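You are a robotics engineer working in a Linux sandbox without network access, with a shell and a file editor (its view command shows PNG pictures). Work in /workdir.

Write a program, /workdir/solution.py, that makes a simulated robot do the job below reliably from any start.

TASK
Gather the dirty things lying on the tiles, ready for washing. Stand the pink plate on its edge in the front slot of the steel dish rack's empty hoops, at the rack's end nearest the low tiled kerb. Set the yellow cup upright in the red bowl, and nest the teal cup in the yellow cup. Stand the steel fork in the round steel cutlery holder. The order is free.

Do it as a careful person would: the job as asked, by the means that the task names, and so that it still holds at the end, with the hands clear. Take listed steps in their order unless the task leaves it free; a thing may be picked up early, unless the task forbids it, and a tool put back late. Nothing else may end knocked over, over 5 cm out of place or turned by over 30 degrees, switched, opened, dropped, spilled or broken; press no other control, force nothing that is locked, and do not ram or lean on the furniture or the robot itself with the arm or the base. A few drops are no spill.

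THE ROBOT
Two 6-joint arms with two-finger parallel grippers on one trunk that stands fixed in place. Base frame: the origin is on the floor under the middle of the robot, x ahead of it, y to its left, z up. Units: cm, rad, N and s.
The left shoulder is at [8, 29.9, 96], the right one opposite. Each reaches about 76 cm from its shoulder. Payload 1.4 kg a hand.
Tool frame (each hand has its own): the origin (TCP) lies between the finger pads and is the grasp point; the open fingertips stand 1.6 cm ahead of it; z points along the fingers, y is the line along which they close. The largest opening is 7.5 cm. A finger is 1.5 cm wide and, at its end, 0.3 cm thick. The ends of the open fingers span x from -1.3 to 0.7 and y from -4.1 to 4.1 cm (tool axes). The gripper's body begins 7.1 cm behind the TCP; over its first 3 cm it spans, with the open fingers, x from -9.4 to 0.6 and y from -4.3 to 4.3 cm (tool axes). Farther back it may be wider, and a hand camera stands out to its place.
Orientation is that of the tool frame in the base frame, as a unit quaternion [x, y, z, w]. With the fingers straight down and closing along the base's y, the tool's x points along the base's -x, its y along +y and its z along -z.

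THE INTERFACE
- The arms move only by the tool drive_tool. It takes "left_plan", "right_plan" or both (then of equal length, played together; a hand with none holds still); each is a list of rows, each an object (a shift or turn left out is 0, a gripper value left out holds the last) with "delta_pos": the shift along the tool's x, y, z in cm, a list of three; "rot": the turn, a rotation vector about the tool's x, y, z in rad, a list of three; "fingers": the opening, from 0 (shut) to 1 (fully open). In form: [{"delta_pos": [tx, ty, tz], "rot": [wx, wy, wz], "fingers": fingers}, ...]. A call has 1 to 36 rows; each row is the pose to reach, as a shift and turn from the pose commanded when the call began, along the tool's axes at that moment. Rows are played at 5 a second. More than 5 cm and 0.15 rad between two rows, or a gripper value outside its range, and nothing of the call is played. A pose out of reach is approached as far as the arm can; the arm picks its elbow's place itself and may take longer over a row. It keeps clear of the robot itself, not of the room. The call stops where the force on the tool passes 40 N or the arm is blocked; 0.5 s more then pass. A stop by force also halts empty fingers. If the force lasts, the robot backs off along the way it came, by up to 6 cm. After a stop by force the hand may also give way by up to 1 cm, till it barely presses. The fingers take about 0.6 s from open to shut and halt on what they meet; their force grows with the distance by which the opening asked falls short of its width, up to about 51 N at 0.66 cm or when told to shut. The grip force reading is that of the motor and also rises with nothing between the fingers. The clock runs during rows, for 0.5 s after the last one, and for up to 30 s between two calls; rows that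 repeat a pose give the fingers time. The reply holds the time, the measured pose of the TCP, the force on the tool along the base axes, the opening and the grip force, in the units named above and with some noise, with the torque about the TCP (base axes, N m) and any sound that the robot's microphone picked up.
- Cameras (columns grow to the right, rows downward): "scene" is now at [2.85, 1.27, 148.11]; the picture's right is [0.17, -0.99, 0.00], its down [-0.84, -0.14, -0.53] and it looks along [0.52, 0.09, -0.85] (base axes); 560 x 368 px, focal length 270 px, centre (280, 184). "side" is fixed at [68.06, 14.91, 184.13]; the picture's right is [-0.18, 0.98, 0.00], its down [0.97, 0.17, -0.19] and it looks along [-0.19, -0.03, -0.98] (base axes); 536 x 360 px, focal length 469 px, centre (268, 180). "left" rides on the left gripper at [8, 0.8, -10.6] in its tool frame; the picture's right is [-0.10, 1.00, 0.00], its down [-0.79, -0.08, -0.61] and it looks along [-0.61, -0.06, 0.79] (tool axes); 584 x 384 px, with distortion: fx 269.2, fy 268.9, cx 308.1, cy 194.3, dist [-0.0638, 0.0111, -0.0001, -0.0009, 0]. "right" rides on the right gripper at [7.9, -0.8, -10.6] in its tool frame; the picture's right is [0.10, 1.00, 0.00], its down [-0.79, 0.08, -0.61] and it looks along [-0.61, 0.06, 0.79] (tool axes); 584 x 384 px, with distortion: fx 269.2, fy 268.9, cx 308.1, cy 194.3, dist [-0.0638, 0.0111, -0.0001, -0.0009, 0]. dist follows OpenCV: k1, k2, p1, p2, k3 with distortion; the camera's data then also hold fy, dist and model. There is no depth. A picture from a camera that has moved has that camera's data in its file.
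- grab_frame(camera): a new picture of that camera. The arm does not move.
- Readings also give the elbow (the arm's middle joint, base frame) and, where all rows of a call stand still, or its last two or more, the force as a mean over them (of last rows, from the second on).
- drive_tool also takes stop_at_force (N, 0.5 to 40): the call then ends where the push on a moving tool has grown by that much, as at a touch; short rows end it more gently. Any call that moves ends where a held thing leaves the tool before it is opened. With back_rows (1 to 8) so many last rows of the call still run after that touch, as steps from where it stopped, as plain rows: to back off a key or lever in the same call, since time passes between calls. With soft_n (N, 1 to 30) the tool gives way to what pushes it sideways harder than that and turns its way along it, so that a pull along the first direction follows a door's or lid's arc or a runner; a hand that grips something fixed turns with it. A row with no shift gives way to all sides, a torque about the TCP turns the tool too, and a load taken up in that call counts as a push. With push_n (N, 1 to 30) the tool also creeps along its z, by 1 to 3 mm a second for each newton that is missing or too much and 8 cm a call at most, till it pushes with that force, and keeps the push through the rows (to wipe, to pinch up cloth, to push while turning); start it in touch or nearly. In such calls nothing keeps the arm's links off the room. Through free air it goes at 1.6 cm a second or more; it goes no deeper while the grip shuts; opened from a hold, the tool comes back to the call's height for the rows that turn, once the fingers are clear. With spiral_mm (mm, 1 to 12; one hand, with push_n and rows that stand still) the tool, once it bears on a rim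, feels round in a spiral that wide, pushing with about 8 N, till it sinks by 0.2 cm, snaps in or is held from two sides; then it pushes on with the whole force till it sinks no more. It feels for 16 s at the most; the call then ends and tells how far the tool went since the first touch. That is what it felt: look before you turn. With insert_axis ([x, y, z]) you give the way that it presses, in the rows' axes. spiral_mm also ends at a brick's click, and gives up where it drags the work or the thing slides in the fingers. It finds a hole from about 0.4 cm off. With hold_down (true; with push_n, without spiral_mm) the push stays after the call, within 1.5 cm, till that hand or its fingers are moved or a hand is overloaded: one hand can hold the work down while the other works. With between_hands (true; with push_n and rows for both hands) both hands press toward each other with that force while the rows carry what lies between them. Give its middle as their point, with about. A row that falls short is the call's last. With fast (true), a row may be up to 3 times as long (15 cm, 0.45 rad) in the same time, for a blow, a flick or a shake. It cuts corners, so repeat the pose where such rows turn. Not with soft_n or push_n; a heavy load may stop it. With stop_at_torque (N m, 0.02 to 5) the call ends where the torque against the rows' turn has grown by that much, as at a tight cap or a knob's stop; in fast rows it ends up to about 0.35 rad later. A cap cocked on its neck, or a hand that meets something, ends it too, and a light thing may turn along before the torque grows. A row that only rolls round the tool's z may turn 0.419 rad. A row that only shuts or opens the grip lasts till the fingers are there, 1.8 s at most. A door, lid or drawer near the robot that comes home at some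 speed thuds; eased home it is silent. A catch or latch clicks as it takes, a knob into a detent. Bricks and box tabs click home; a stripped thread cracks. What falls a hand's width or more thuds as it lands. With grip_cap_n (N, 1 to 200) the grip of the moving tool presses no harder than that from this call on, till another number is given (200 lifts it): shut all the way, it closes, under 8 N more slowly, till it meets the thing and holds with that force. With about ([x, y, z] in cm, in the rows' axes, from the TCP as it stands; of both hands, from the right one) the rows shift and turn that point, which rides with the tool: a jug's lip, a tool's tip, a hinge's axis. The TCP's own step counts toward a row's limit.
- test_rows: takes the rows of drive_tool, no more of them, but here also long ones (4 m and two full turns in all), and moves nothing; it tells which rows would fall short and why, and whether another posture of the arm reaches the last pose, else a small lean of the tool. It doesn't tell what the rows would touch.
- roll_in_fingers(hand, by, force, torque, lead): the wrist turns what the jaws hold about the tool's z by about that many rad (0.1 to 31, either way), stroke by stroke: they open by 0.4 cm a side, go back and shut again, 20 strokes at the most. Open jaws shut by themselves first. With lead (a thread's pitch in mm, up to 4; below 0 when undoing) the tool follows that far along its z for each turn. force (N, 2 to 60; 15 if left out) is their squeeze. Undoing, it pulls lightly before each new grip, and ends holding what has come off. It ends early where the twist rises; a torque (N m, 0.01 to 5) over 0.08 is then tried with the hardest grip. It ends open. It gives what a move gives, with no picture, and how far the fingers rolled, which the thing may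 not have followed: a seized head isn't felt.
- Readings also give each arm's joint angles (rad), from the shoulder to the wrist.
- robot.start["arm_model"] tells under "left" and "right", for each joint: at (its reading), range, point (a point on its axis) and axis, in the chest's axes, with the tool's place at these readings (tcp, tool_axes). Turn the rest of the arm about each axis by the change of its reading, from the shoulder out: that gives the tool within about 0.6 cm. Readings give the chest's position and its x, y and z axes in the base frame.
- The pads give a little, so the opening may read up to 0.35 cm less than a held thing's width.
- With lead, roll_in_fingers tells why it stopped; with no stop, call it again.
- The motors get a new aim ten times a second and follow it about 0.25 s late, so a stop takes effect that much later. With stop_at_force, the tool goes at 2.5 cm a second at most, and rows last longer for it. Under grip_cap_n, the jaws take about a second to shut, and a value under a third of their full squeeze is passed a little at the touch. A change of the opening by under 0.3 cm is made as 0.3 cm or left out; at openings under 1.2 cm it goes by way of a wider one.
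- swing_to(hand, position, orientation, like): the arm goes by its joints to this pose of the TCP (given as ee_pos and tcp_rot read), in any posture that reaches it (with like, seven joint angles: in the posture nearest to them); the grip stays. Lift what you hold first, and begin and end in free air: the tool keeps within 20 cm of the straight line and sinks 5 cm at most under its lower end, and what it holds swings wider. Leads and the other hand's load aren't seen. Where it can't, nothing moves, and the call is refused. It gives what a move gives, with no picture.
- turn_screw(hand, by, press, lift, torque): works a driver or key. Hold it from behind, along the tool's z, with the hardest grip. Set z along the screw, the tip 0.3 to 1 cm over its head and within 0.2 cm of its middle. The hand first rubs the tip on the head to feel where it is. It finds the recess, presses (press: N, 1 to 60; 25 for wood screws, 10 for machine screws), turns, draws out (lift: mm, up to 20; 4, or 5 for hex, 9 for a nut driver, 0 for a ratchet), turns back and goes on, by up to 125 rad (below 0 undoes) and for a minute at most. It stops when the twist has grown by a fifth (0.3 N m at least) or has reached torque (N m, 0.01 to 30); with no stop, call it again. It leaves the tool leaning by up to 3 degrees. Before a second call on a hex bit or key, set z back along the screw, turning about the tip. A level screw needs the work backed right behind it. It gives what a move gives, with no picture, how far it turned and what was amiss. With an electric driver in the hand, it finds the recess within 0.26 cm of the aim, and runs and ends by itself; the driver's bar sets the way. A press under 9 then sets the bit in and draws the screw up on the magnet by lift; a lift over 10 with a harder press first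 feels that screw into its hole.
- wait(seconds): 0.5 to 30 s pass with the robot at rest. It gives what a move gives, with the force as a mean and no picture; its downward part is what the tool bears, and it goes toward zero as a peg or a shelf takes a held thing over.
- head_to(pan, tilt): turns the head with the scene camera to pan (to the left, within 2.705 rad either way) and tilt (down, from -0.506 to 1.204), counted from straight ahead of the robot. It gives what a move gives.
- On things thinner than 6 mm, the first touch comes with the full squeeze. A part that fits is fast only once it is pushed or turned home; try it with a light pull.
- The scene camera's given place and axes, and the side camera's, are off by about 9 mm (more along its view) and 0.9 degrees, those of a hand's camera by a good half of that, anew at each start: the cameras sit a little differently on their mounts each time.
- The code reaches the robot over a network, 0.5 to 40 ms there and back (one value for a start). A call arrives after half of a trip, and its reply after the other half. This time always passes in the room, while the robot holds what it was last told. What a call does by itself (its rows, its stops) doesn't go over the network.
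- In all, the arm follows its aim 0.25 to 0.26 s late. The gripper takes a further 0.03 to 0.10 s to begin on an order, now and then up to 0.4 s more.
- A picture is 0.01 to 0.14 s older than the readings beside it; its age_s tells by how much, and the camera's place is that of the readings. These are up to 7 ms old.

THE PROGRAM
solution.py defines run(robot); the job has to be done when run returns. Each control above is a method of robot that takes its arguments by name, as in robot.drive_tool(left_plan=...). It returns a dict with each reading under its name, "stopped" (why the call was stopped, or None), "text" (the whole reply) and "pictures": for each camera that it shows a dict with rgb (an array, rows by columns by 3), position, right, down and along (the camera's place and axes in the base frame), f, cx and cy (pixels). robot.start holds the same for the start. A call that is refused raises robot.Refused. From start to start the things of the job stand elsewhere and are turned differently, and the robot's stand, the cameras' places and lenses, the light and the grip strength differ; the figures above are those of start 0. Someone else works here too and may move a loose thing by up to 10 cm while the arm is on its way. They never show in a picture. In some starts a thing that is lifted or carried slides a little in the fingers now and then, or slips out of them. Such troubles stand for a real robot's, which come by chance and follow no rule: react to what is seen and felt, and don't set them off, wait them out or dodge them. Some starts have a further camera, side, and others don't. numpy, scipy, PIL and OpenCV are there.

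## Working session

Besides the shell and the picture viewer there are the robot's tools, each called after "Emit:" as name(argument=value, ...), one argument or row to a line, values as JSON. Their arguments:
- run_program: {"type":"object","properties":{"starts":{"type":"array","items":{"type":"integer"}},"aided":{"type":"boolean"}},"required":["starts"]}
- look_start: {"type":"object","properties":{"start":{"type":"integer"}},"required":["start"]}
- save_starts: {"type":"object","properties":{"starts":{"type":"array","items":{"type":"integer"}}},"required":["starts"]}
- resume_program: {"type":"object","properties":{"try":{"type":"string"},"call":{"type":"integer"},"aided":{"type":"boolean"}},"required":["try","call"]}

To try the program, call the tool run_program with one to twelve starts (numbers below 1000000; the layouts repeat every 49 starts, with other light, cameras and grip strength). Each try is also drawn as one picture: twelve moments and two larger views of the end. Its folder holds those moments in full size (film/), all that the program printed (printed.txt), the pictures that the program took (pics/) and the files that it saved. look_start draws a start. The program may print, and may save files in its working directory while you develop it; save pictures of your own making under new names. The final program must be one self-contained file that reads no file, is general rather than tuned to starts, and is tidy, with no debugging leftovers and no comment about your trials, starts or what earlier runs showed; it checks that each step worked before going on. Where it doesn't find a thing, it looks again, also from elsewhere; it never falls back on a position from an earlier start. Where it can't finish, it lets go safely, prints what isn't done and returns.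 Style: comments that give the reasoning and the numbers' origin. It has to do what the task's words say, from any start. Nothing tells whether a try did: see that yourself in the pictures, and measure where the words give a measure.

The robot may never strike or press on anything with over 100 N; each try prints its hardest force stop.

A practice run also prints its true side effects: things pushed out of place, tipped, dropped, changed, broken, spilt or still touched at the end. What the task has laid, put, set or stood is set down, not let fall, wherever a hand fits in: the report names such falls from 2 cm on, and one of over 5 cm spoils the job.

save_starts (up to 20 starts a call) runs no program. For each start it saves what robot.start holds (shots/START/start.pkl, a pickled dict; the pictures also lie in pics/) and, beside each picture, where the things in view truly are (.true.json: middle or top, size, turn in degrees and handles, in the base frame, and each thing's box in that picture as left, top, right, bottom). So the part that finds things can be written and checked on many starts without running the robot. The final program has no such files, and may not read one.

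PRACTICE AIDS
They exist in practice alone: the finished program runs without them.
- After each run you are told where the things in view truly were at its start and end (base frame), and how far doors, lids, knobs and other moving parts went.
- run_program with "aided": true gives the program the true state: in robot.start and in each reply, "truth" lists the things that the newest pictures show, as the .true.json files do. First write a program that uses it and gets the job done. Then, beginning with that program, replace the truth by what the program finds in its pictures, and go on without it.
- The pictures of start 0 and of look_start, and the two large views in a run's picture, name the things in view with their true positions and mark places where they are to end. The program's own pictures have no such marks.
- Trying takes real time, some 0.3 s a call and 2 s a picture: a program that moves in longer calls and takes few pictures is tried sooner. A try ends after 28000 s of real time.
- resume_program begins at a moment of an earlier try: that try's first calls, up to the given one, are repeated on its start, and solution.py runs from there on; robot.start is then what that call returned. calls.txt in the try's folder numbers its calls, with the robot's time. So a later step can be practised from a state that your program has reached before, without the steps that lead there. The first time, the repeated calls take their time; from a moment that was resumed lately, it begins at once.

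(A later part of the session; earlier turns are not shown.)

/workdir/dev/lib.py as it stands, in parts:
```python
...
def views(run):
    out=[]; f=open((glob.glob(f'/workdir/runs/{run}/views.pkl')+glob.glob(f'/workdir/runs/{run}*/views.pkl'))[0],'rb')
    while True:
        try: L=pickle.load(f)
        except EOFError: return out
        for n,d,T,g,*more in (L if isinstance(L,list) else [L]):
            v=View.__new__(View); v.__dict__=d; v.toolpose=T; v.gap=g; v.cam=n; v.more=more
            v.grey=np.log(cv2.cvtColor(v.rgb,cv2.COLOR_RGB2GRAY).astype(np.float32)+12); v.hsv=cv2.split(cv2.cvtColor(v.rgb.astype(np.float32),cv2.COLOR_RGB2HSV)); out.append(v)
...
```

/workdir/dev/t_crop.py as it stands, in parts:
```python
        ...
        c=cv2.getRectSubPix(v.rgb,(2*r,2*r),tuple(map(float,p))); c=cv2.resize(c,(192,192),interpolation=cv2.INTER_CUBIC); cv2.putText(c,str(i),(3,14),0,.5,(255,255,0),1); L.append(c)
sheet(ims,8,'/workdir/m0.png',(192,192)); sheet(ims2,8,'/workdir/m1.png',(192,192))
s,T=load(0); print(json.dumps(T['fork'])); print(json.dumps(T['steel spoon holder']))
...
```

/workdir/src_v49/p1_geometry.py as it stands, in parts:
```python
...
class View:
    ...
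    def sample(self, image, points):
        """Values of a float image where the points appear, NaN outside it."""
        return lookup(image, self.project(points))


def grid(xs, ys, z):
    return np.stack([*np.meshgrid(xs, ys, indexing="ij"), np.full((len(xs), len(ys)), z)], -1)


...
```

```bash
cd /workdir && sed -n 321,640p src/p7_steps.py
```

```text
            return False
        arm, grip, down = easiest([best], cup)
        self.calibrate(arm, [cup.pose @ grip.hold])
        self.take_cup(arm, cup, grip)
        self.lay_down(arm, down, grip.opening)
        self.doubtful.add(cup)                 # it may roll
        return True

    def take_cup(self, arm, cup, grip):
        self.reach_for(arm, cup, grip)
        arm.glide(cup.pose @ grip.hold)
        if apart(arm.tool(), cup.pose @ grip.hold)[0] > 0.7:
            arm.glide(cup.pose @ grip.hold)
        if not self.close(arm, grip):
            raise Trouble(f"the fingers missed the {cup.name}")
        self.lift(arm, cup, grip)

    def set_cup(self, cup, container, rise):
        """Sets a cup into a container, where it comes to stand that much higher than the container."""
        seat = shift(*container.pose[:3, 3] + UP * rise)
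        above = container.height + 3 - rise
        puts = []
        # A hand that slants by more than 20 degrees loses a cup below it from its camera's sight.
        pitches = (20, 10, 30) if container is self.bowl else (20, 10)
        for arm, sense, pitch in itertools.product(self.arms, (1, -1), pitches):
            obstacles = self.obstacles(arm, (cup, self.yellow), hollow=(self.bowl,))
            grips = [cup_grip(a * DEG, sense, pitch * DEG) for a in range(0, 360, 15)]
            effort, put = least((self.effort(arm, [seat @ grip.hold, shift(z=above) @ seat @ grip.hold,
                                                   seat @ grip.hold @ shift(z=-6)], obstacles, 3), grip)
                                for grip in grips)
            if effort < math.inf:
                puts.append((effort + abs(pitch - 20) / 50, arm, grips, put))
        best = least(self.cup_options(cup, cup.pose, puts))
        if best[0] > AWKWARD and self.move_cup(cup, puts, best[0] - 1.5):
            return
        arm, grip, put = easiest([best], cup)
        spin = put.hold @ inverse(grip.hold)

        self.calibrate(arm, [cup.pose @ grip.hold, seat @ put.hold])
        self.take_cup(arm, cup, grip)

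        arm.travel(arm.posture(shift(z=above) @ seat @ put.hold))
        self.refit(self.look_in_hand(arm), container)
        axis = container.pose[:3, 2]
        seat = twist(np.r_[container.pose[:3, 3] + axis * rise, np.cross(UP, axis)])
        goal = seat @ spin @ inverse(arm.held)
        arm.glide(shift(z=1.5 if container is self.bowl else 4.3) @ goal, within=0.2)
        if arm.lower(goal) > 1.5:
            raise Trouble(f"the {cup.name} does not go down into the {container.name}")
        self.let_go(arm, 2.5)
        arm.back_out()

    def set_yellow(self):
        self.set_cup(self.yellow, self.bowl, YELLOW_SEAT - TILES)

    def nest_teal(self):
        self.set_cup(self.teal, self.yellow, TEAL_SEAT - YELLOW_SEAT)

    def push_poses(self, arm, tool, spin):
        """The lean (degrees) up to which the lower fingertip can push the released plate, and the tool's poses.

        Its weight is 2 cm behind its rim, so from less than 15 degrees it goes on by itself.
        """
        tip = np.array([0, -math.copysign(2.25, tool[2, 1]), 1.6])
        for lean, pitch in itertools.product((3, 7, 11), range(0, 41, 5)):   # a flatter hand reaches farther
            start, end = carry(tool, tip), carry(in_slot(-0.5, lean * DEG, 0, spin), (8.3, 0, 2.7))
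            poses = [shift(*start + (end - start) * k + UP * math.sin(k * math.pi))
                     @ turn(1, -pitch * DEG * k) @ shift(*-start) @ tool for k in (0.25, 0.5, 0.75, 1)]
            if min(slack(arm.posture(pose)) for pose in poses) > LEAST_SLACK + 0.02:
                return lean, poses
        return math.inf, []

    def slot_options(self, arm, held):
        """Efforts of standing the plate in the slot with each lean and spin."""
        obstacles = self.obstacles(arm, (self.plate,))
        for lean, spin in itertools.product((35, 40, 45), range(-40, 41, 10)):
            poses = [pose @ inverse(held) for pose in slot_way(lean * DEG, spin * DEG)]
            effort = self.effort(arm, poses, obstacles, 4.5)
            if effort < math.inf:
                lean_left, _ = self.push_poses(arm, poses[-1], spin * DEG)
                yield effort + (lean - 35) / 10 + abs(spin) / 60 + (lean_left - 3) / 2, lean * DEG, spin * DEG

    def plate_options(self, pose, slots):
        """Efforts of taking the plate at this pose and racking it, with the slot's options given."""
        for effort, arm, roll, lean, spin in slots:
            obstacles = self.obstacles(arm, (self.plate,))
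            for azimuth in range(0, 360, 10):
                grip = plate_grip(azimuth * DEG, roll)
                yield effort + self.taking(arm, pose, grip, obstacles), arm, grip, lean, spin

    def draw_plate(self, slots, limit):
        """Draws a hemmed-in plate by its inner wall to where it takes less effort than the limit."""
        plate, ways = self.plate, []
        middle = np.array([*plate.pose[:2, 3], TILES + 1])
        for spot in itertools.product(range(-44, -23, 2), range(-18, 11, 4)):
            move = (*spot, TILES + 1) - middle
            goal, length = shift(*move) @ plate.pose, np.linalg.norm(move)
            if length > 4 and self.can_slide(plate, between(plate.pose, goal, 8)):
                room = np.clip(self.room_around(plate, goal).min(), 0.5, 3)
                later = least(self.plate_options(goal, slots))[0] + length / 25 + 2 / room
                if later < limit:
                    # The tips meet the wall 6 cm from the middle; there it is too low to tip the plate.
                    ways.append((later, goal, [middle, middle + move + 6 * unit(move)]))
        return self.slide(plate, ways)

    def rack_plate(self):
        """The rack is too far for a hand from above, so the plate goes in leaning and is then tipped up."""
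        plate, slots = self.plate, []
        for arm, roll in itertools.product(self.arms, (math.pi / 2, -math.pi / 2)):
            effort, *how = least(self.slot_options(arm, plate_grip(0, roll).held))
            if effort < math.inf:
                slots.append((effort, arm, roll, *how))
        best = least(self.plate_options(plate.pose, slots))
        if best[0] > AWKWARD and self.draw_plate(slots, best[0] - 1.5):
            return
        arm, grip, lean, spin = easiest([best], plate)

        self.calibrate(arm, [plate.pose @ grip.hold, slot_way(lean, spin)[-1] @ inverse(grip.held)])
        self.reach_for(arm, plate, grip)
        lean, spin = easiest(self.slot_options(arm, grip.held), plate)       # the reach is known better now
        for deeper in (0, 0.5, 1.0):
            arm.glide(plate.pose @ grip.hold @ shift(z=deeper), step=0.8)
            if self.close(arm, grip):
                break
            arm.fingers(grip.opening)
        else:
            raise Trouble("the fingers get no firm bite on the plate")
        self.lift(arm, plate, grip)
        arm.travel(arm.posture(slot_way(lean, spin)[0] @ inverse(arm.held)))
        rest, spin = self.thread_plate(arm)
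        arm.fingers(2.0)
        self.let_go(arm, 4.5)
        self.tip_up(arm, rest, spin)

    def thread_plate(self, arm):
        """Lowers the plate between the hoops; if it slides in the fingers or catches, it starts afresh."""
        for _ in range(3):
            self.look_in_hand(arm)
            lean, spin = easiest(self.slot_options(arm, arm.held), self.plate)
            *way, rest = [pose @ inverse(arm.held) for pose in slot_way(lean, spin)]
            bite = arm.gap
            for pose in way:
                arm.glide(pose, step=0.8, within=0.35)
                if abs(arm.gap - bite) > 0.07 or apart(arm.tool(), pose)[0] > 0.7:
                    break
            else:
                if arm.lower(rest) < 1.5:
                    return rest, spin
            self.check_hand(arm)
            arm.glide(way[0], step=0.8, within=0.7)
        raise Trouble("the plate does not go down between the hoops")

    def tip_up(self, arm, rest, spin):
        plate = self.plate
        _, poses = least(self.push_poses(arm, tool, spin) for tool in (arm.tool(), rest))
        for pose in poses:
            arm.glide(pose, step=0.6)
        arm.glide(poses[-1])
        plate.pose = in_slot(-0.5, 0)
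        arm.back_out()

    def holder_options(self, arm, held, end):
        """Efforts of standing the fork in the holder from each direction and with each lean."""
        obstacles = self.obstacles(arm, (self.fork,), hollow=(self.holder,))
        for azimuth, lean in itertools.product(range(0, 360, 20), (20, 10)):
            inside = in_holder(held, end, azimuth * DEG, lean * DEG)
            down = self.holder.pose @ inside
            effort = self.effort(arm, [down, shift(z=OVER_HOLDER) @ down, down @ shift(z=-6)], obstacles, 2.5)
            yield effort + (20 - lean) / 40, inside

    def fork_options(self, pose, stands):
        """Efforts of taking the fork at this pose and standing it, with the holder's options given."""
        obstacles = {arm: self.obstacles(arm, (self.fork,)) for arm in self.arms}
        for effort, arm, grip, inside in stands:
            yield effort + self.taking(arm, pose, grip, obstacles[arm]), arm, grip, inside

    def take_fork(self, arm, grip):
        self.reach_for(arm, self.fork, grip)
        if arm.lower(self.fork.pose @ grip.hold, press=0.6) > 0.9:
            raise Trouble("the fingertips do not get down to the tiles")
        if not self.close(arm, grip):
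            raise Trouble("the fingers missed the fork")
        self.lift(arm, self.fork, grip)

    def sweep_fork(self, limit):
        """Swings a hemmed-in fork to where taking it is less effort than the limit, or toward the open tiles.

        It rests on the end of its handle and the back of its head; pushed near one, it turns about the other.
        """
        fork, rest, ways = self.fork, way_up(self.fork.pose), []
        obstacles = {arm: self.obstacles(arm, (fork,)) for arm in self.arms}
        grips = [fork_grip(rest, x, facing, tilt * DEG)
                 for x in (0.5, 4.5) for facing in (1, -1) for tilt in range(-30, 31, 15)]
        for (pivot, stations), side, angle in itertools.product(
                ((-9, (2.5, 8)), (5, (-3,))), (1, -1), (20, 40, 60, 80)):
            poses = [level(fork.pose) @ shift(pivot) @ turn(2, part * side * angle * DEG) @ shift(-pivot) @ rest
                     for part in np.linspace(0, 1, 5)]
            if self.can_slide(fork, poses):
                later = min(12, *(self.taking(arm, poses[-1], grip, obstacles[arm])
                                  for arm in self.arms for grip in grips))
                far = np.linalg.norm(poses[-1][:3, 3] - WORK_MIDDLE)
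                for x in stations if later < limit else ():
                    y, onward = carry(rest, fork_points(x))[1], side * np.sign(x - pivot)
                    tips = [carry(level(pose), (x, y - onward * behind, 0.1))
                            for pose, behind in zip(poses, (3.0, 1.3, 1.3, 1.3, 1.3))]
                    ways.append((later + far / 10 + (x / 8) ** 2, poses[-1], tips))
        return self.slide(fork, ways)

    def move_fork(self, rest, stands, limit):
        """Takes an awkwardly lying fork anyhow, and lays it where it takes less effort than the limit."""
        fork, takes, spots = self.fork, [], []
        for arm in self.arms:
            obstacles = self.obstacles(arm, (fork,))
            for x, facing, tilt, skew in itertools.product(
                    (-4.5, -2, 0.5, 2, 4.5, 7.5), (1, -1), range(-45, 31, 15), (0, -25, 25, -45, 45)):
                grip = fork_grip(rest, x, facing, tilt * DEG, skew * DEG)
                takes.append((self.taking(arm, fork.pose, grip, obstacles), arm, grip))
        if least(takes)[0] > 4 and self.sweep_fork(least(takes)[0] - 1):
            return True
        for x, y, yaw in itertools.product((-44, -36, -28), (-22, -12, -2), range(0, 360, 30)):
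            spot = shift(x, y, TILES) @ turn(2, yaw * DEG) @ rest
            if self.has_room(fork, spot):
                spots.append((least(self.fork_options(spot, stands[:8]))[0], spot))
        options = []
        for effort, arm, grip in sorted(takes, key=lambda take: take[0])[:25]:
            obstacles = self.obstacles(arm, (fork,))
            for later, spot in spots:
                if later < limit and effort < math.inf:
                    down = spot @ inverse(grip.held)
                    laying = self.laying(arm, down, obstacles, 3.2)
                    options.append((effort + laying + later + apart(spot, fork.pose)[0] / 40, arm, grip, down))
        if least(options)[0] == math.inf:
            return False
        arm, grip, down = easiest(options, fork)
        self.calibrate(arm, [fork.pose @ grip.hold])
        self.take_fork(arm, grip)
        self.lay_down(arm, down, arm.gap + 2.2)
        return True

    def stand_fork(self):
        """The end on the camera's side goes down: the tines, unless it lies face down and is taken by them."""
        fork, stands = self.fork, []
        rest = way_up(fork.pose)
        end, stations = (1, (0.5, -1.5, -3.5)) if rest[2, 2] > -0.7 else (-1, (3.5, 5))
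        for arm, x, tilt in itertools.product(self.arms, stations, range(-20, 31, 10)):
            grip = fork_grip(rest, x, end, tilt * DEG)
            effort, inside = least(self.holder_options(arm, grip.held, end))
            if effort < math.inf:
                stands.append((effort, arm, grip, inside))
        stands.sort(key=lambda stand: stand[0] + stand[2].cost)
        best = least(self.fork_options(fork.pose, stands))
        if best[0] > AWKWARD and self.move_fork(rest, stands, best[0] - 1):
            return
        arm, grip, inside = easiest([best], fork)

        down = self.holder.pose @ inside
        self.calibrate(arm, [fork.pose @ grip.hold, down])
        self.take_fork(arm, grip)
        arm.travel(arm.posture(shift(z=OVER_HOLDER) @ down))
        self.check_hand(arm)
        pose = self.see([self.overview()], self.holder)
        if pose is not None and apart(pose, self.holder.pose)[0] > 1.5:
            raise Trouble("the cutlery holder is not where it was")
        arm.glide(shift(z=OVER_HOLDER - 1.5) @ down, within=0.5)
        arm.glide(shift(z=2.5) @ down, within=0.5)
        if arm.lower(down) > 3:
            raise Trouble("the fork does not go down into the holder")
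        self.let_go(arm, arm.gap + 1.7)
        self.doubtful.add(fork)                # if it has missed, it may lie any way up
        arm.back_out()

    def work(self):
        """Does step after step, and looks afresh after each; returns what is left undone."""
        steps = {self.yellow: (self.set_yellow, self.bowl), self.teal: (self.nest_teal, self.yellow),
                 self.plate: (self.rack_plate, self.plate), self.fork: (self.stand_fork, self.holder)}
        attempts = dict.fromkeys(steps, 0)
        self.find_room()
        for arm in self.arms:
            arm.rise()
        while True:
            self.survey()
            undone = [thing for thing in steps if thing not in self.placed]
            ready = [thing for thing in undone if thing.pose is not None and attempts[thing] < 8
                     and steps[thing][1].pose is not None and steps[thing][1] not in set(undone) - {thing}]
            if not ready or any(arm.thing for arm in self.arms):
                return [thing.name for thing in undone]
            thing = min(ready, key=lambda thing: attempts[thing] // 3)   # doing the others may make room
            attempts[thing] += 1
            try:
                steps[thing][0]()
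            except Trouble as trouble:
                print(f"{thing.name}: {trouble}")
                self.doubtful |= {thing, self.yellow} if thing is self.teal else {thing}
                self.recover()


def run(robot):
    try:
        undone = Job(robot).work()
    except Trouble as trouble:
        undone = [f"the whole job, since {trouble}"]
    print("Not done: " + ", ".join(undone) if undone else "All four things are in their places.")
```

Emit:
resume_program(
  try="057_start431",
  call=108,
  aided=true,
)

```text
start 431: the program ran to its end; ended at 205 s after 4 calls; force stops 0; side effects: dirty fork is still touched; picture: runs/058_start431/film.png
truly, at the start (base frame, cm): pink plate middle [50.8, 6.3, 76.7], turned -97.0 degrees; left front plate slot top [76.1, -1.2, 84.5], turned -97.0 degrees; yellow cup middle [46.8, -13.5, 79.0], turned -99.0 degrees; dirty bowl top [28.6, 16.3, 76.0], turned 145.0 degrees; teal cup middle [36.1, -8.4, 79.0], turned -107.0 degrees; dirty cup top [46.8, -13.5, 75.6], turned -99.0 degrees; fork middle [20.5, -18.4, 76.1], turned 79.0 degrees; spoon holder top [42.3, -26.3, 75.4], turned -8.0 degrees; red bowl middle [28.6, 16.3, 78.2], turned 145.0 degrees; steel spoon holder middle [42.3, -26.3, 80.8], turned -8.0 degrees; blue scouring sponge middle [56.6, -30.2, 75.9]
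truly, at the end (base frame, cm): pink plate middle [77.3, -1.5, 94.4], turned 63.0 degrees; left front plate slot top [76.1, -1.2, 84.5], turned -97.0 degrees; yellow cup middle [28.9, 17.7, 80.0], turned -12.0 degrees; teal cup middle [28.9, 17.7, 84.5], turned -166.0 degrees; fork middle [18.3, -24.1, 76.1], turned 79.0 degrees; spoon holder top [42.3, -26.3, 75.4], turned -8.0 degrees; steel spoon holder middle [42.3, -26.3, 80.8], turned -8.0 degrees; red bowl middle [28.6, 16.3, 78.2], turned 145.0 degrees; blue scouring sponge middle [56.6, -30.2, 75.9]; big wash pot middle [33.0, -59.3, 81.3], turned -110.0 degrees; steel wok turner middle [42.3, -56.6, 85.1], turned -164.0 degrees
```

```bash
cd /workdir && sed -n 95,135p runs/057_start431/calls.txt | cut -c1-220; cat runs/057_start431/printed.txt | tail -20; grep -n -i "fork" runs/057_start431/log.txt | tail -40 | cut -c1-220
```

```text
95 170.1 s drive_tool
96 170.8 s drive_tool
97 172.4 s drive_tool
98 173.3 s drive_tool
99 181.2 s drive_tool
100 181.2 s grab_frame
101 187.3 s drive_tool
102 187.3 s grab_frame
103 194.8 s drive_tool
104 200.4 s drive_tool
105 200.4 s grab_frame
106 201.9 s drive_tool
107 203.8 s drive_tool
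108 204.8 s drive_tool
109 208.1 s drive_tool
110 209.2 s drive_tool
111 210.9 s drive_tool
112 211.8 s drive_tool
113 215.6 s drive_tool
114 215.6 s grab_frame
115 221.7 s drive_tool
116 221.7 s grab_frame
117 228.5 s drive_tool
118 235.0 s drive_tool
119 235.0 s grab_frame
120 236.4 s drive_tool
121 236.4 s grab_frame
122 237.3 s drive_tool
123 238.4 s drive_tool
124 239.7 s drive_tool
125 240.8 s drive_tool
126 241.8 s drive_tool
127 242.7 s drive_tool
128 244.8 s drive_tool
129 250.5 s drive_tool
130 250.5 s grab_frame
131 257.9 s drive_tool
132 259.2 s drive_tool
133 259.2 s grab_frame
134 266.4 s drive_tool
135 267.7 s drive_tool
fork: the fingers missed the fork
Not done: fork
7:      TRUE fork [-54.98 -26.04  76.1 ] tilt 0 yaw 85 [75.0, 77.2] 
24:     fork ([-53.2, -23.6, 75.0], 86, 0) 
76:     fork ([-53.2, -23.7, 75.0], 86, 0) 
122:     fork ([-53.2, -23.7, 75.0], 86, 0) 
179:     fork ([-53.2, -23.7, 75.0], 86, 0) 
180:>stand_fork
181:>move_fork   
182:>reach_for right fork 
185:>refit  fork
191:!move_fork: the fingers missed the fork
192:!stand_fork: the fingers missed the fork
193:PRINT fork: the fingers missed the fork
202:      TRUE fork [-57.19 -33.32  76.1 ] tilt 0 yaw 77 [75.0, 77.2] 
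213:     fork ([-55.3, -31.1, 75.0], 79, 0) 
214:>stand_fork
215:>move_fork   
216:>sweep_fork 
217:>slide fork 
231:      TRUE fork [-62.32 -37.92   0.2 ] tilt 175 yaw -101 [-1.8, 2.2] 
263:     fork None 
265:PRINT Not done: fork
```

```bash
cd /workdir && cat dev/lib.py dev/dbg.py dev/t_v.py dev/resume.py
```

```text
import sys,pickle,glob,json,time,os
sys.path.insert(0,'/workdir/dev')
for f in sorted(glob.glob('/workdir/'+os.environ.get('SRC','src')+'/p[0-9]*.py')): exec(compile(open(f).read(),f,'exec'))
np.set_printoptions(precision=2,suppress=True,linewidth=170)
def load(i):
    s=pickle.load(open(f'/workdir/shots/{i}/start.pkl','rb'))
    T={}
    for f in glob.glob(f'/workdir/shots/{i}/pics/*.true.json'):
        for t in json.load(open(f))['things']: T[t['name']]=t
    return s,T
def trueroom(T):
    t=T['left front plate slot']; return inverse(shift(t['top'][0],t['top'][1])@turn(2,math.radians(t['yaw']+90)))
_C=None
def regview(i,cam='scene'):
    global _C
    if _C is None: _C=pickle.load(open('/workdir/dev/cams.pkl','rb'))
    s,T=load(i); c=_C[(i,cam)]; G=shift(*c.t); G[:3,:3]=c.R
    return View(s['pictures'][cam]).at(G)
def views(run):
    out=[]; f=open((glob.glob(f'/workdir/runs/{run}/views.pkl')+glob.glob(f'/workdir/runs/{run}*/views.pkl'))[0],'rb')
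    while True:
        try: L=pickle.load(f)
        except EOFError: return out
        for n,d,T,g,*more in (L if isinstance(L,list) else [L]):
            v=View.__new__(View); v.__dict__=d; v.toolpose=T; v.gap=g; v.cam=n; v.more=more
            v.grey=np.log(cv2.cvtColor(v.rgb,cv2.COLOR_RGB2GRAY).astype(np.float32)+12); v.hsv=cv2.split(cv2.cvtColor(v.rgb.astype(np.float32),cv2.COLOR_RGB2HSV)); out.append(v)
def mk():
    return dict(plate=Round("pink plate", PLATE_RINGS, (-55, -10), 0.24),bowl=Round("red bowl", BOWL_RINGS, (-10, 22), 0.45),yellow=Round("yellow cup", CUP_RINGS, (26, 65), 0.42),teal=Round("teal cup", CUP_RINGS, (160, 205), 0.28))
def overlay(v,items,text=''):
    im=v.rgb.copy()
    for th,P in items:
        if th.hues:
            cs,_=cv2.findContours(th.coloured(v),cv2.RETR_LIST,cv2.CHAIN_APPROX_NONE); cv2.drawContours(im,cs,-1,(0,0,255),1)
        if P is not None:
            cs,_=cv2.findContours(convex_mask(v,carry(P,th.points)),cv2.RETR_LIST,cv2.CHAIN_APPROX_NONE); cv2.drawContours(im,cs,-1,(0,255,0),1)
    cv2.putText(im,text,(5,15),0,.5,(255,255,0),1); return im
def sheet(ims,cols=3,out='/workdir/m0.png',size=(584,384)):
    ims=[cv2.resize(i,size) if i.shape[1::-1]!=size else i for i in ims]
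    while len(ims)%cols: ims.append(ims[0]*0)
    cv2.imwrite(out,np.vstack([np.hstack(ims[k:k+cols]) for k in range(0,len(ims),cols)])[...,::-1])


# ---- experiment helpers ----
import pickle, time, traceback
np.set_printoptions(precision=2,suppress=True,linewidth=170)
_log=open('log.txt','w'); _views=[]
def log(*a): print(*a,file=_log,flush=True)
_print=print
def print(*a,**k):
    _print(*a,**k)
    if 'file' not in k: log('PRINT',*a)
def desc(P):
    return f"{P[:3,3]} z-axis {P[:3,2]} tilt {math.degrees(math.acos(max(-1,min(1,P[2,2])))):.1f}"
def _save(name,v,T,gap,place):
    d=dict(v.__dict__); d.pop('grey'); d.pop('hsv')
    with open('views.pkl','ab') as f: pickle.dump((name,d,T,gap,{t.name:t.pose for t in place.things},[(a.thing and a.thing.name,a.held,a.tool()) for a in place.arms]),f)
    _views.append(name); return len(_views)-1
_look=Arm.look
def _look2(self):
    v=_look(self); k=_save(self.name,v,self.tool(),self.gap,self.place); log('  look',k,self.name,'sd %.2f'%self.unsureness(self.q)); return v
Arm.look=_look2
_ov=Workplace.overview
def _ov2(self):
    v=_ov(self); log('  overview',_save('scene',v,None,None,self)); return v
Workplace.overview=_ov2
def _notes(r): return [l for l in r['text'].split('\n') if any(w in l.lower() for w in('reach','sound','heard','thud','micro','left the'))] or ''
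_play=Arm.play
def _play2(self,path,*a,**k):
    goal=self.tool(path[-1]); n=len(path)
    try: _play(self,path,*a,**k)
    finally:
        r=self.place.reading; T=self.tool()
        log(f"   t={r['t']:.1f} {self.name} {n} rows at",T[:3,3],'err',T[:3,3]-goal[:3,3],'%.1f deg'%(apart(T,goal)[1]/DEG),'F',np.array(r[self.name+'_force']),'gap',self.gap,r[self.name+'_grasp_force'],'slack %.2f'%slack(self.q),r['stopped'] or '',_notes(r))
Arm.play=_play2
_fing=Arm.fingers
def _fing2(self,gap,**k):
    _fing(self,gap,**k); r=self.place.reading; log(f"   t={r['t']:.1f} fingers",gap,'->',self.gap,r[self.name+'_grasp_force'],self.tool()[:3,3],'F',np.array(r[self.name+'_force']),r['stopped'] or '',_notes(r))
Arm.fingers=_fing2
def _wrap(cls,name,after=None):
    f=getattr(cls,name)
    def g(self,*a,**k):
        t0=time.process_time(); log(f'>{name}',*[getattr(x,'name','') for x in a])
        try: r=f(self,*a,**k)
        except Trouble as t: log(f'!{name}:',t); raise
        if after: after(self,r,*a)
        if time.process_time()-t0>3: log(f'<{name} cpu {time.process_time()-t0:.0f}s')
        return r
    setattr(cls,name,g)
def _sv(self,r):
    for t in self.things: log('    ',t.name,None if t.pose is None else (t.pose[:3,3].round(1).tolist(),round(math.atan2(t.pose[1,0],t.pose[0,0])/DEG),round(math.acos(min(1,t.pose[2,2]))/DEG)),'PLACED' if t in self.placed else '')
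_wrap(Workplace,'survey',_sv); _wrap(Arm,'back_out')
for _n in 'look_at move_fork sweep_fork slide move_cup draw_plate tip_up set_yellow nest_teal rack_plate stand_fork reach_for lift let_go recover'.split(): _wrap(Job,_n)
_wrap(Job,'refit',lambda s,r,v,t:log('     ->',t.pose[:3,3],round(math.atan2(t.pose[1,0],t.pose[0,0])/DEG)))
_wrap(Job,'look_in_hand',lambda s,r,a:log('     held',untwist(a.held)[:3],a.held[:3,2],a.held[:3,0]))
_run=run
_last={}
_NAMES=('pink plate','red bowl','yellow cup','teal cup','fork','steel spoon holder')
def tlog(job,*names,r=None):
    r=r or job.robot.grab_frame(camera='side')
    for t in r.get('truth',[]):
        if t['name'] in (names or _NAMES) and 'centre' in t:
            c=carry(job.base,t['centre']); key=(*np.round(c*2),t.get('tilt'))
            if names or _last.get(t['name'])!=key:
                _last[t['name']]=key
                est=''
                for a in job.arms:
                    if a.thing and a.thing.name==t['name']:
                        P=a.tool()@a.held; est=f'  IN HAND est-true {carry(P,getattr(a.thing,"middle",(0,0,1.1)))-c} est tilt {math.acos(P[2,2])/DEG:.0f}'
                log('      TRUE',t['name'],c,'tilt',t.get('tilt'),'yaw %.0f'%(t.get('yaw',0)+math.atan2(job.base[1,0],job.base[0,0])/DEG),t.get('foot_top_z'),est)
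_init=Workplace.__init__
class _Spy:
    def __init__(s,robot,job): s.r=robot; s.job=job
    def __getattr__(s,n): return getattr(s.r,n)
    def grab_frame(s,camera):
        r=s.r.grab_frame(camera=camera)
        if s.job.base is not None and camera!='side': tlog(s.job,r=r)
        return r
def _init2(self,robot): _init(self,_Spy(robot,self))
Workplace.__init__=_init2
def run(robot):
    try: _run(robot)
    except BaseException: log(traceback.format_exc()); raise
_route=Arm.route
def _route2(self,start,end,obstacles,gap=None,**k):
    r=_route(self,start,end,obstacles,gap,**k)
    if r is None:
        p=self.place; robot,reading=p.robot,p.reading
        p.robot=None; p.reading={k:v for k,v in reading.items() if k!='pictures'}
        d=dict(name=self.name,start=start,end=end,obstacles=obstacles,gap=gap,base=p.base,reading=p.reading,errors=self.errors,shy=self.shyness,thing=self.thing and self.thing.name,held=self.held,poses={t.name:t.pose for t in p.things})
        with open('noway.pkl','ab') as f: pickle.dump(d,f)
        p.robot,p.reading=robot,reading
        log('NOWAY start',self.gaps(start,obstacles,gap).round(1),'end',self.gaps(end,obstacles,gap).round(1))
    return r
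Arm.route=_route2
from lib import *
def allthings():
    T=mk(); T['holder']=Round("cutlery holder",HOLDER_RINGS); T['fork']=Thing('fork',FORK_POINTS); T['fork'].hues=None
    return {t.name:t for t in T.values()}
def show(run,ks,cols=3,marks=True):
    V=views(run); TH=allthings(); ims=[]
    for k in ks:
        v=V[k]; im=v.rgb.copy()
        if marks:
            P=dict(v.more[0])
            for n,h,T in v.more[1]:
                if n: P[n]=T@h
            for n,p in P.items():
                if p is not None:
                    cs,_=cv2.findContours(convex_mask(v,carry(p,TH[n].points)),cv2.RETR_LIST,cv2.CHAIN_APPROX_NONE); cv2.drawContours(im,cs,-1,(0,255,0),1)
        cv2.putText(im,f'{k} {v.cam}',(5,15),0,.5,(255,255,0),1); ims.append(im)
    sheet(ims,cols)
if __name__=='__main__': show(sys.argv[1],[int(a) for a in sys.argv[2:]],3 if len(sys.argv)>6 else 2)


# ---- resuming ----
_run_dbg=run
class _Res:
    def __init__(s,r):
        s.r=r; s.start=dict(r.wait(seconds=0.5)); s.start['pictures']={c:r.grab_frame(camera=c)['pictures'][c] for c in('scene','left','right')}
    def __getattr__(s,n): return getattr(s.r,n)
def run(robot): _run_dbg(_Res(robot))
```

```bash
cd /workdir && sed -n 176,235p runs/057_start431/log.txt | cut -c1-230
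```

```text
     yellow cup ([-49.6, 11.3, 76.0], 0, 0) PLACED
     pink plate ([1.6, -0.3, 94.8], 1, 68) PLACED
     cutlery holder ([-30.4, -29.0, 75.0], 0, 0) 
     fork ([-53.2, -23.7, 75.0], 86, 0) 
>stand_fork
>move_fork   
>reach_for right fork 
   t=200.4 right 16 rows at [-52.99 -25.32  83.79] err [0.14 0.01 0.14] 1.2 deg F [1.6 0.2 2.5] gap 5.44 0.1 slack 0.56  
  look 26 right sd 0.13
>refit  fork
     -> [-53.19 -23.73  74.99] 86
   t=201.9 right 4 rows at [-53.18 -25.4   79.41] err [-0.03 -0.02  0.16] 0.1 deg F [ 0.5 -0.9  0.8] gap 5.44 0.0 slack 0.73  
   t=203.8 right 7 rows at [-53.1  -25.3   77.13] err [0.06 0.08 0.57] 0.2 deg F [ 0.  -0.5  6.9] gap 5.44 0.1 slack 0.78  
   t=204.8 right 2 rows at [-53.11 -25.32  77.09] err [0.04 0.06 0.53] 0.1 deg F [ 1.1  0.3 12.4] gap 5.44 0.0 slack 0.78  
   t=208.1 fingers 0 -> 0.0 1.3 [-54.06 -25.97  77.03] F [-1.4  0.3 10.2]  
!move_fork: the fingers missed the fork
!stand_fork: the fingers missed the fork
PRINT fork: the fingers missed the fork
>recover
>let_go right 
   t=209.2 fingers 2.5 -> 2.48 0.1 [-53.76 -26.25  77.07] F [0.2 0.6 7.9]  
>back_out
   t=210.9 right 6 rows at [-52.66 -24.63  81.22] err [ 0.21  0.01 -1.55] 1.7 deg F [ 1.2 -1.9 -2.5] gap 2.48 0.0 slack 0.63  
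   t=211.8 right 2 rows at [-52.92 -24.48  82.81] err [-0.05  0.16  0.03] 0.2 deg F [-0.9 -3.1 -2.2] gap 2.48 0.0 slack 0.54  
>survey
   t=215.6 right 16 rows at [-49.18 -49.74 101.69] err [-0.08 -0.16 -0.44] 0.6 deg F [ 1.3  2.  -1.3] gap 2.48 0.0 slack 0.10  
      TRUE fork [-57.19 -33.32  76.1 ] tilt 0 yaw 77 [75.0, 77.2] 
  overview 27
>look_at  
   t=221.7 right 25 rows at [-54.26 -30.77  98.36] err [0.16 0.31 0.69] 0.9 deg F [ 2.3 -2.5  1. ] gap 2.48 0.0 slack 0.18  
  look 28 right sd 0.13
   t=228.5 right 24 rows at [-49.27 -49.49 102.15] err [-0.18  0.1   0.02] 0.8 deg F [-2.2  2.5 -2. ] gap 2.48 0.1 slack 0.09  
     red bowl ([-49.6, 11.3, 75.6], -1, 0) 
     teal cup ([-48.9, 13.0, 80.5], 1, 0) PLACED
     yellow cup ([-49.6, 11.3, 76.0], 0, 0) PLACED
     pink plate ([1.7, -0.3, 94.7], 2, 68) PLACED
     cutlery holder ([-30.4, -29.0, 75.0], 0, 0) 
     fork ([-55.3, -31.1, 75.0], 79, 0) 
>stand_fork
>move_fork   
>sweep_fork 
>slide fork 
   t=235.0 right 21 rows at [-52.12 -22.9   83.08] err [ 0.97 -0.23  0.19] 1.1 deg F [3.1 0.9 0.5] gap 0.0 0.0 slack 0.46  
  look 29 right sd 0.12
   t=236.4 right 4 rows at [-54.78 -22.58  79.66] err [-0.22  0.09 -0.06] 0.7 deg F [ 0.6 -0.4  2.2] gap 0.0 0.2 slack 0.63  
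  look 30 right sd 0.13
   t=237.3 right 2 rows at [-55.25 -22.66  77.97] err [0.16 0.01 0.06] 0.1 deg F [ 2.6 -0.9  1.4] gap 0.0 0.1 slack 0.71  
   t=238.4 right 3 rows at [-55.99 -22.77  76.61] err [ 0.06 -0.1   0.06] 0.1 deg F [ 1.1 -1.6  2.4] gap 0.0 0.0 slack 0.77  
   t=239.7 right 4 rows at [-53.82 -23.18  76.52] err [-0.91  0.05 -0.03] 1.6 deg F [-5.2 -0.9  3.4] gap 0.0 0.1 slack 0.71  
   t=240.8 right 3 rows at [-51.36 -23.51  76.51] err [ 0.1   0.09 -0.04] 0.2 deg F [-5.9  0.   2.9] gap 0.0 0.0 slack 0.68  ['heard: thud']
   t=241.8 right 2 rows at [-49.97 -23.94  76.53] err [ 0.09  0.15 -0.02] 0.7 deg F [-3.  -0.1  1.6] gap 0.0 0.1 slack 0.66  
   t=242.7 right 2 rows at [-48.57 -24.7   76.55] err [ 0.14  0.   -0.  ] 0.5 deg F [-2.9 -0.4  1.5] gap 0.0 0.0 slack 0.63  
   t=244.8 right 8 rows at [-46.23 -24.91  81.5 ] err [-0.06 -0.21 -0.49] 1.1 deg F [-0.8  0.5 -1.3] gap 0.0 0.1 slack 0.38  
>survey
   t=250.5 right 26 rows at [-59.8  -52.74 100.9 ] err [ 0.21  0.1  -0.18] 1.5 deg F [ 1.8 -2.2  0. ] gap 0.0 0.1 slack 0.08  
      TRUE fork [-62.32 -37.92   0.2 ] tilt 175 yaw -101 [-1.8, 2.2] 
  overview 31
>look_at  
   t=259.2 left 36 rows at [-49.14 -18.63  93.97] err [-0.15  0.04  0.05] 0.2 deg F [-4.5  8.7 -1.8] gap 4.5 0.0 slack 0.52  
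  look 32 left sd 0.14
```

Emit:
resume_program(
  try="057_start431",
  call=106,
  aided=true,
)

```text
start 431: the program ran to its end; ended at 202 s after 4 calls; force stops 0; side effects: none; picture: runs/059_start431/film.png
truly, at the start (base frame, cm): pink plate middle [50.8, 6.3, 76.7], turned -97.0 degrees; left front plate slot top [76.1, -1.2, 84.5], turned -97.0 degrees; yellow cup middle [46.8, -13.5, 79.0], turned -99.0 degrees; dirty bowl top [28.6, 16.3, 76.0], turned 145.0 degrees; teal cup middle [36.1, -8.4, 79.0], turned -107.0 degrees; dirty cup top [46.8, -13.5, 75.6], turned -99.0 degrees; fork middle [20.5, -18.4, 76.1], turned 79.0 degrees; spoon holder top [42.3, -26.3, 75.4], turned -8.0 degrees; red bowl middle [28.6, 16.3, 78.2], turned 145.0 degrees; steel spoon holder middle [42.3, -26.3, 80.8], turned -8.0 degrees; blue scouring sponge middle [56.6, -30.2, 75.9]
truly, at the end (base frame, cm): pink plate middle [77.3, -1.5, 94.4], turned 63.0 degrees; left front plate slot top [76.1, -1.2, 84.5], turned -97.0 degrees; yellow cup middle [28.9, 17.7, 80.0], turned -12.0 degrees; teal cup middle [28.9, 17.7, 84.5], turned -166.0 degrees; fork middle [18.3, -24.1, 76.1], turned 79.0 degrees; spoon holder top [42.3, -26.3, 75.4], turned -8.0 degrees; steel spoon holder middle [42.3, -26.3, 80.8], turned -8.0 degrees; red bowl middle [28.6, 16.3, 78.2], turned 145.0 degrees; blue scouring sponge middle [56.6, -30.2, 75.9]; big wash pot middle [33.0, -59.3, 81.3], turned -110.0 degrees; steel wok turner middle [42.3, -56.6, 85.1], turned -164.0 degrees
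```

```bash
cd /workdir/dev && OMP_NUM_THREADS=1 timeout 200 python3 t_v.py 057_start431 26 28 29 30
```

```text
(no output)
```

View /workdir/m0.png

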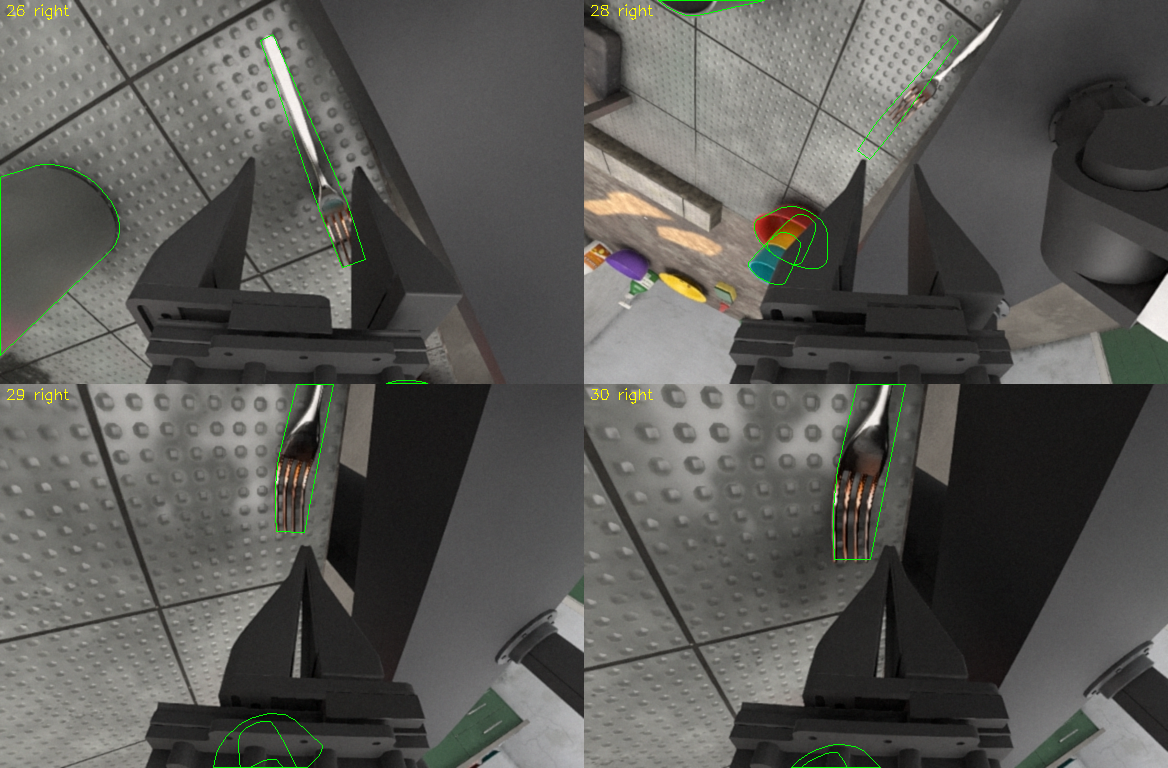

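```bash
cd /workdir/dev && cat > t_edge.py <<'EOF'
from lib import *
V=views('057_start431')
ims=[]
for k in (26,28,29,30):
    v=V[k]
    xs=np.arange(-62,-46,0.05); ys=np.arange(-46,-8,0.05)
    im=np.nan_to_num(v.sample(v.rgb.astype(np.float32),grid(xs,ys,TILES))).astype(np.uint8).copy()
    for x in (-58,-57,-56):
        r=int((x+62)/0.05); 
        for c in range(0,im.shape[1],40): cv2.line(im,(c,r),(c+8,r),(255,0,0),1)
        cv2.putText(im,str(x),(5,r),0,.4,(255,255,0),1)
    ims.append(im)
cv2.imwrite('/workdir/m1.png',np.vstack([np.hstack(ims[:2]),np.hstack(ims[2:])])[...,::-1])
EOF
OMP_NUM_THREADS=1 timeout 200 python3 t_edge.py
```

```text
(no output)
```

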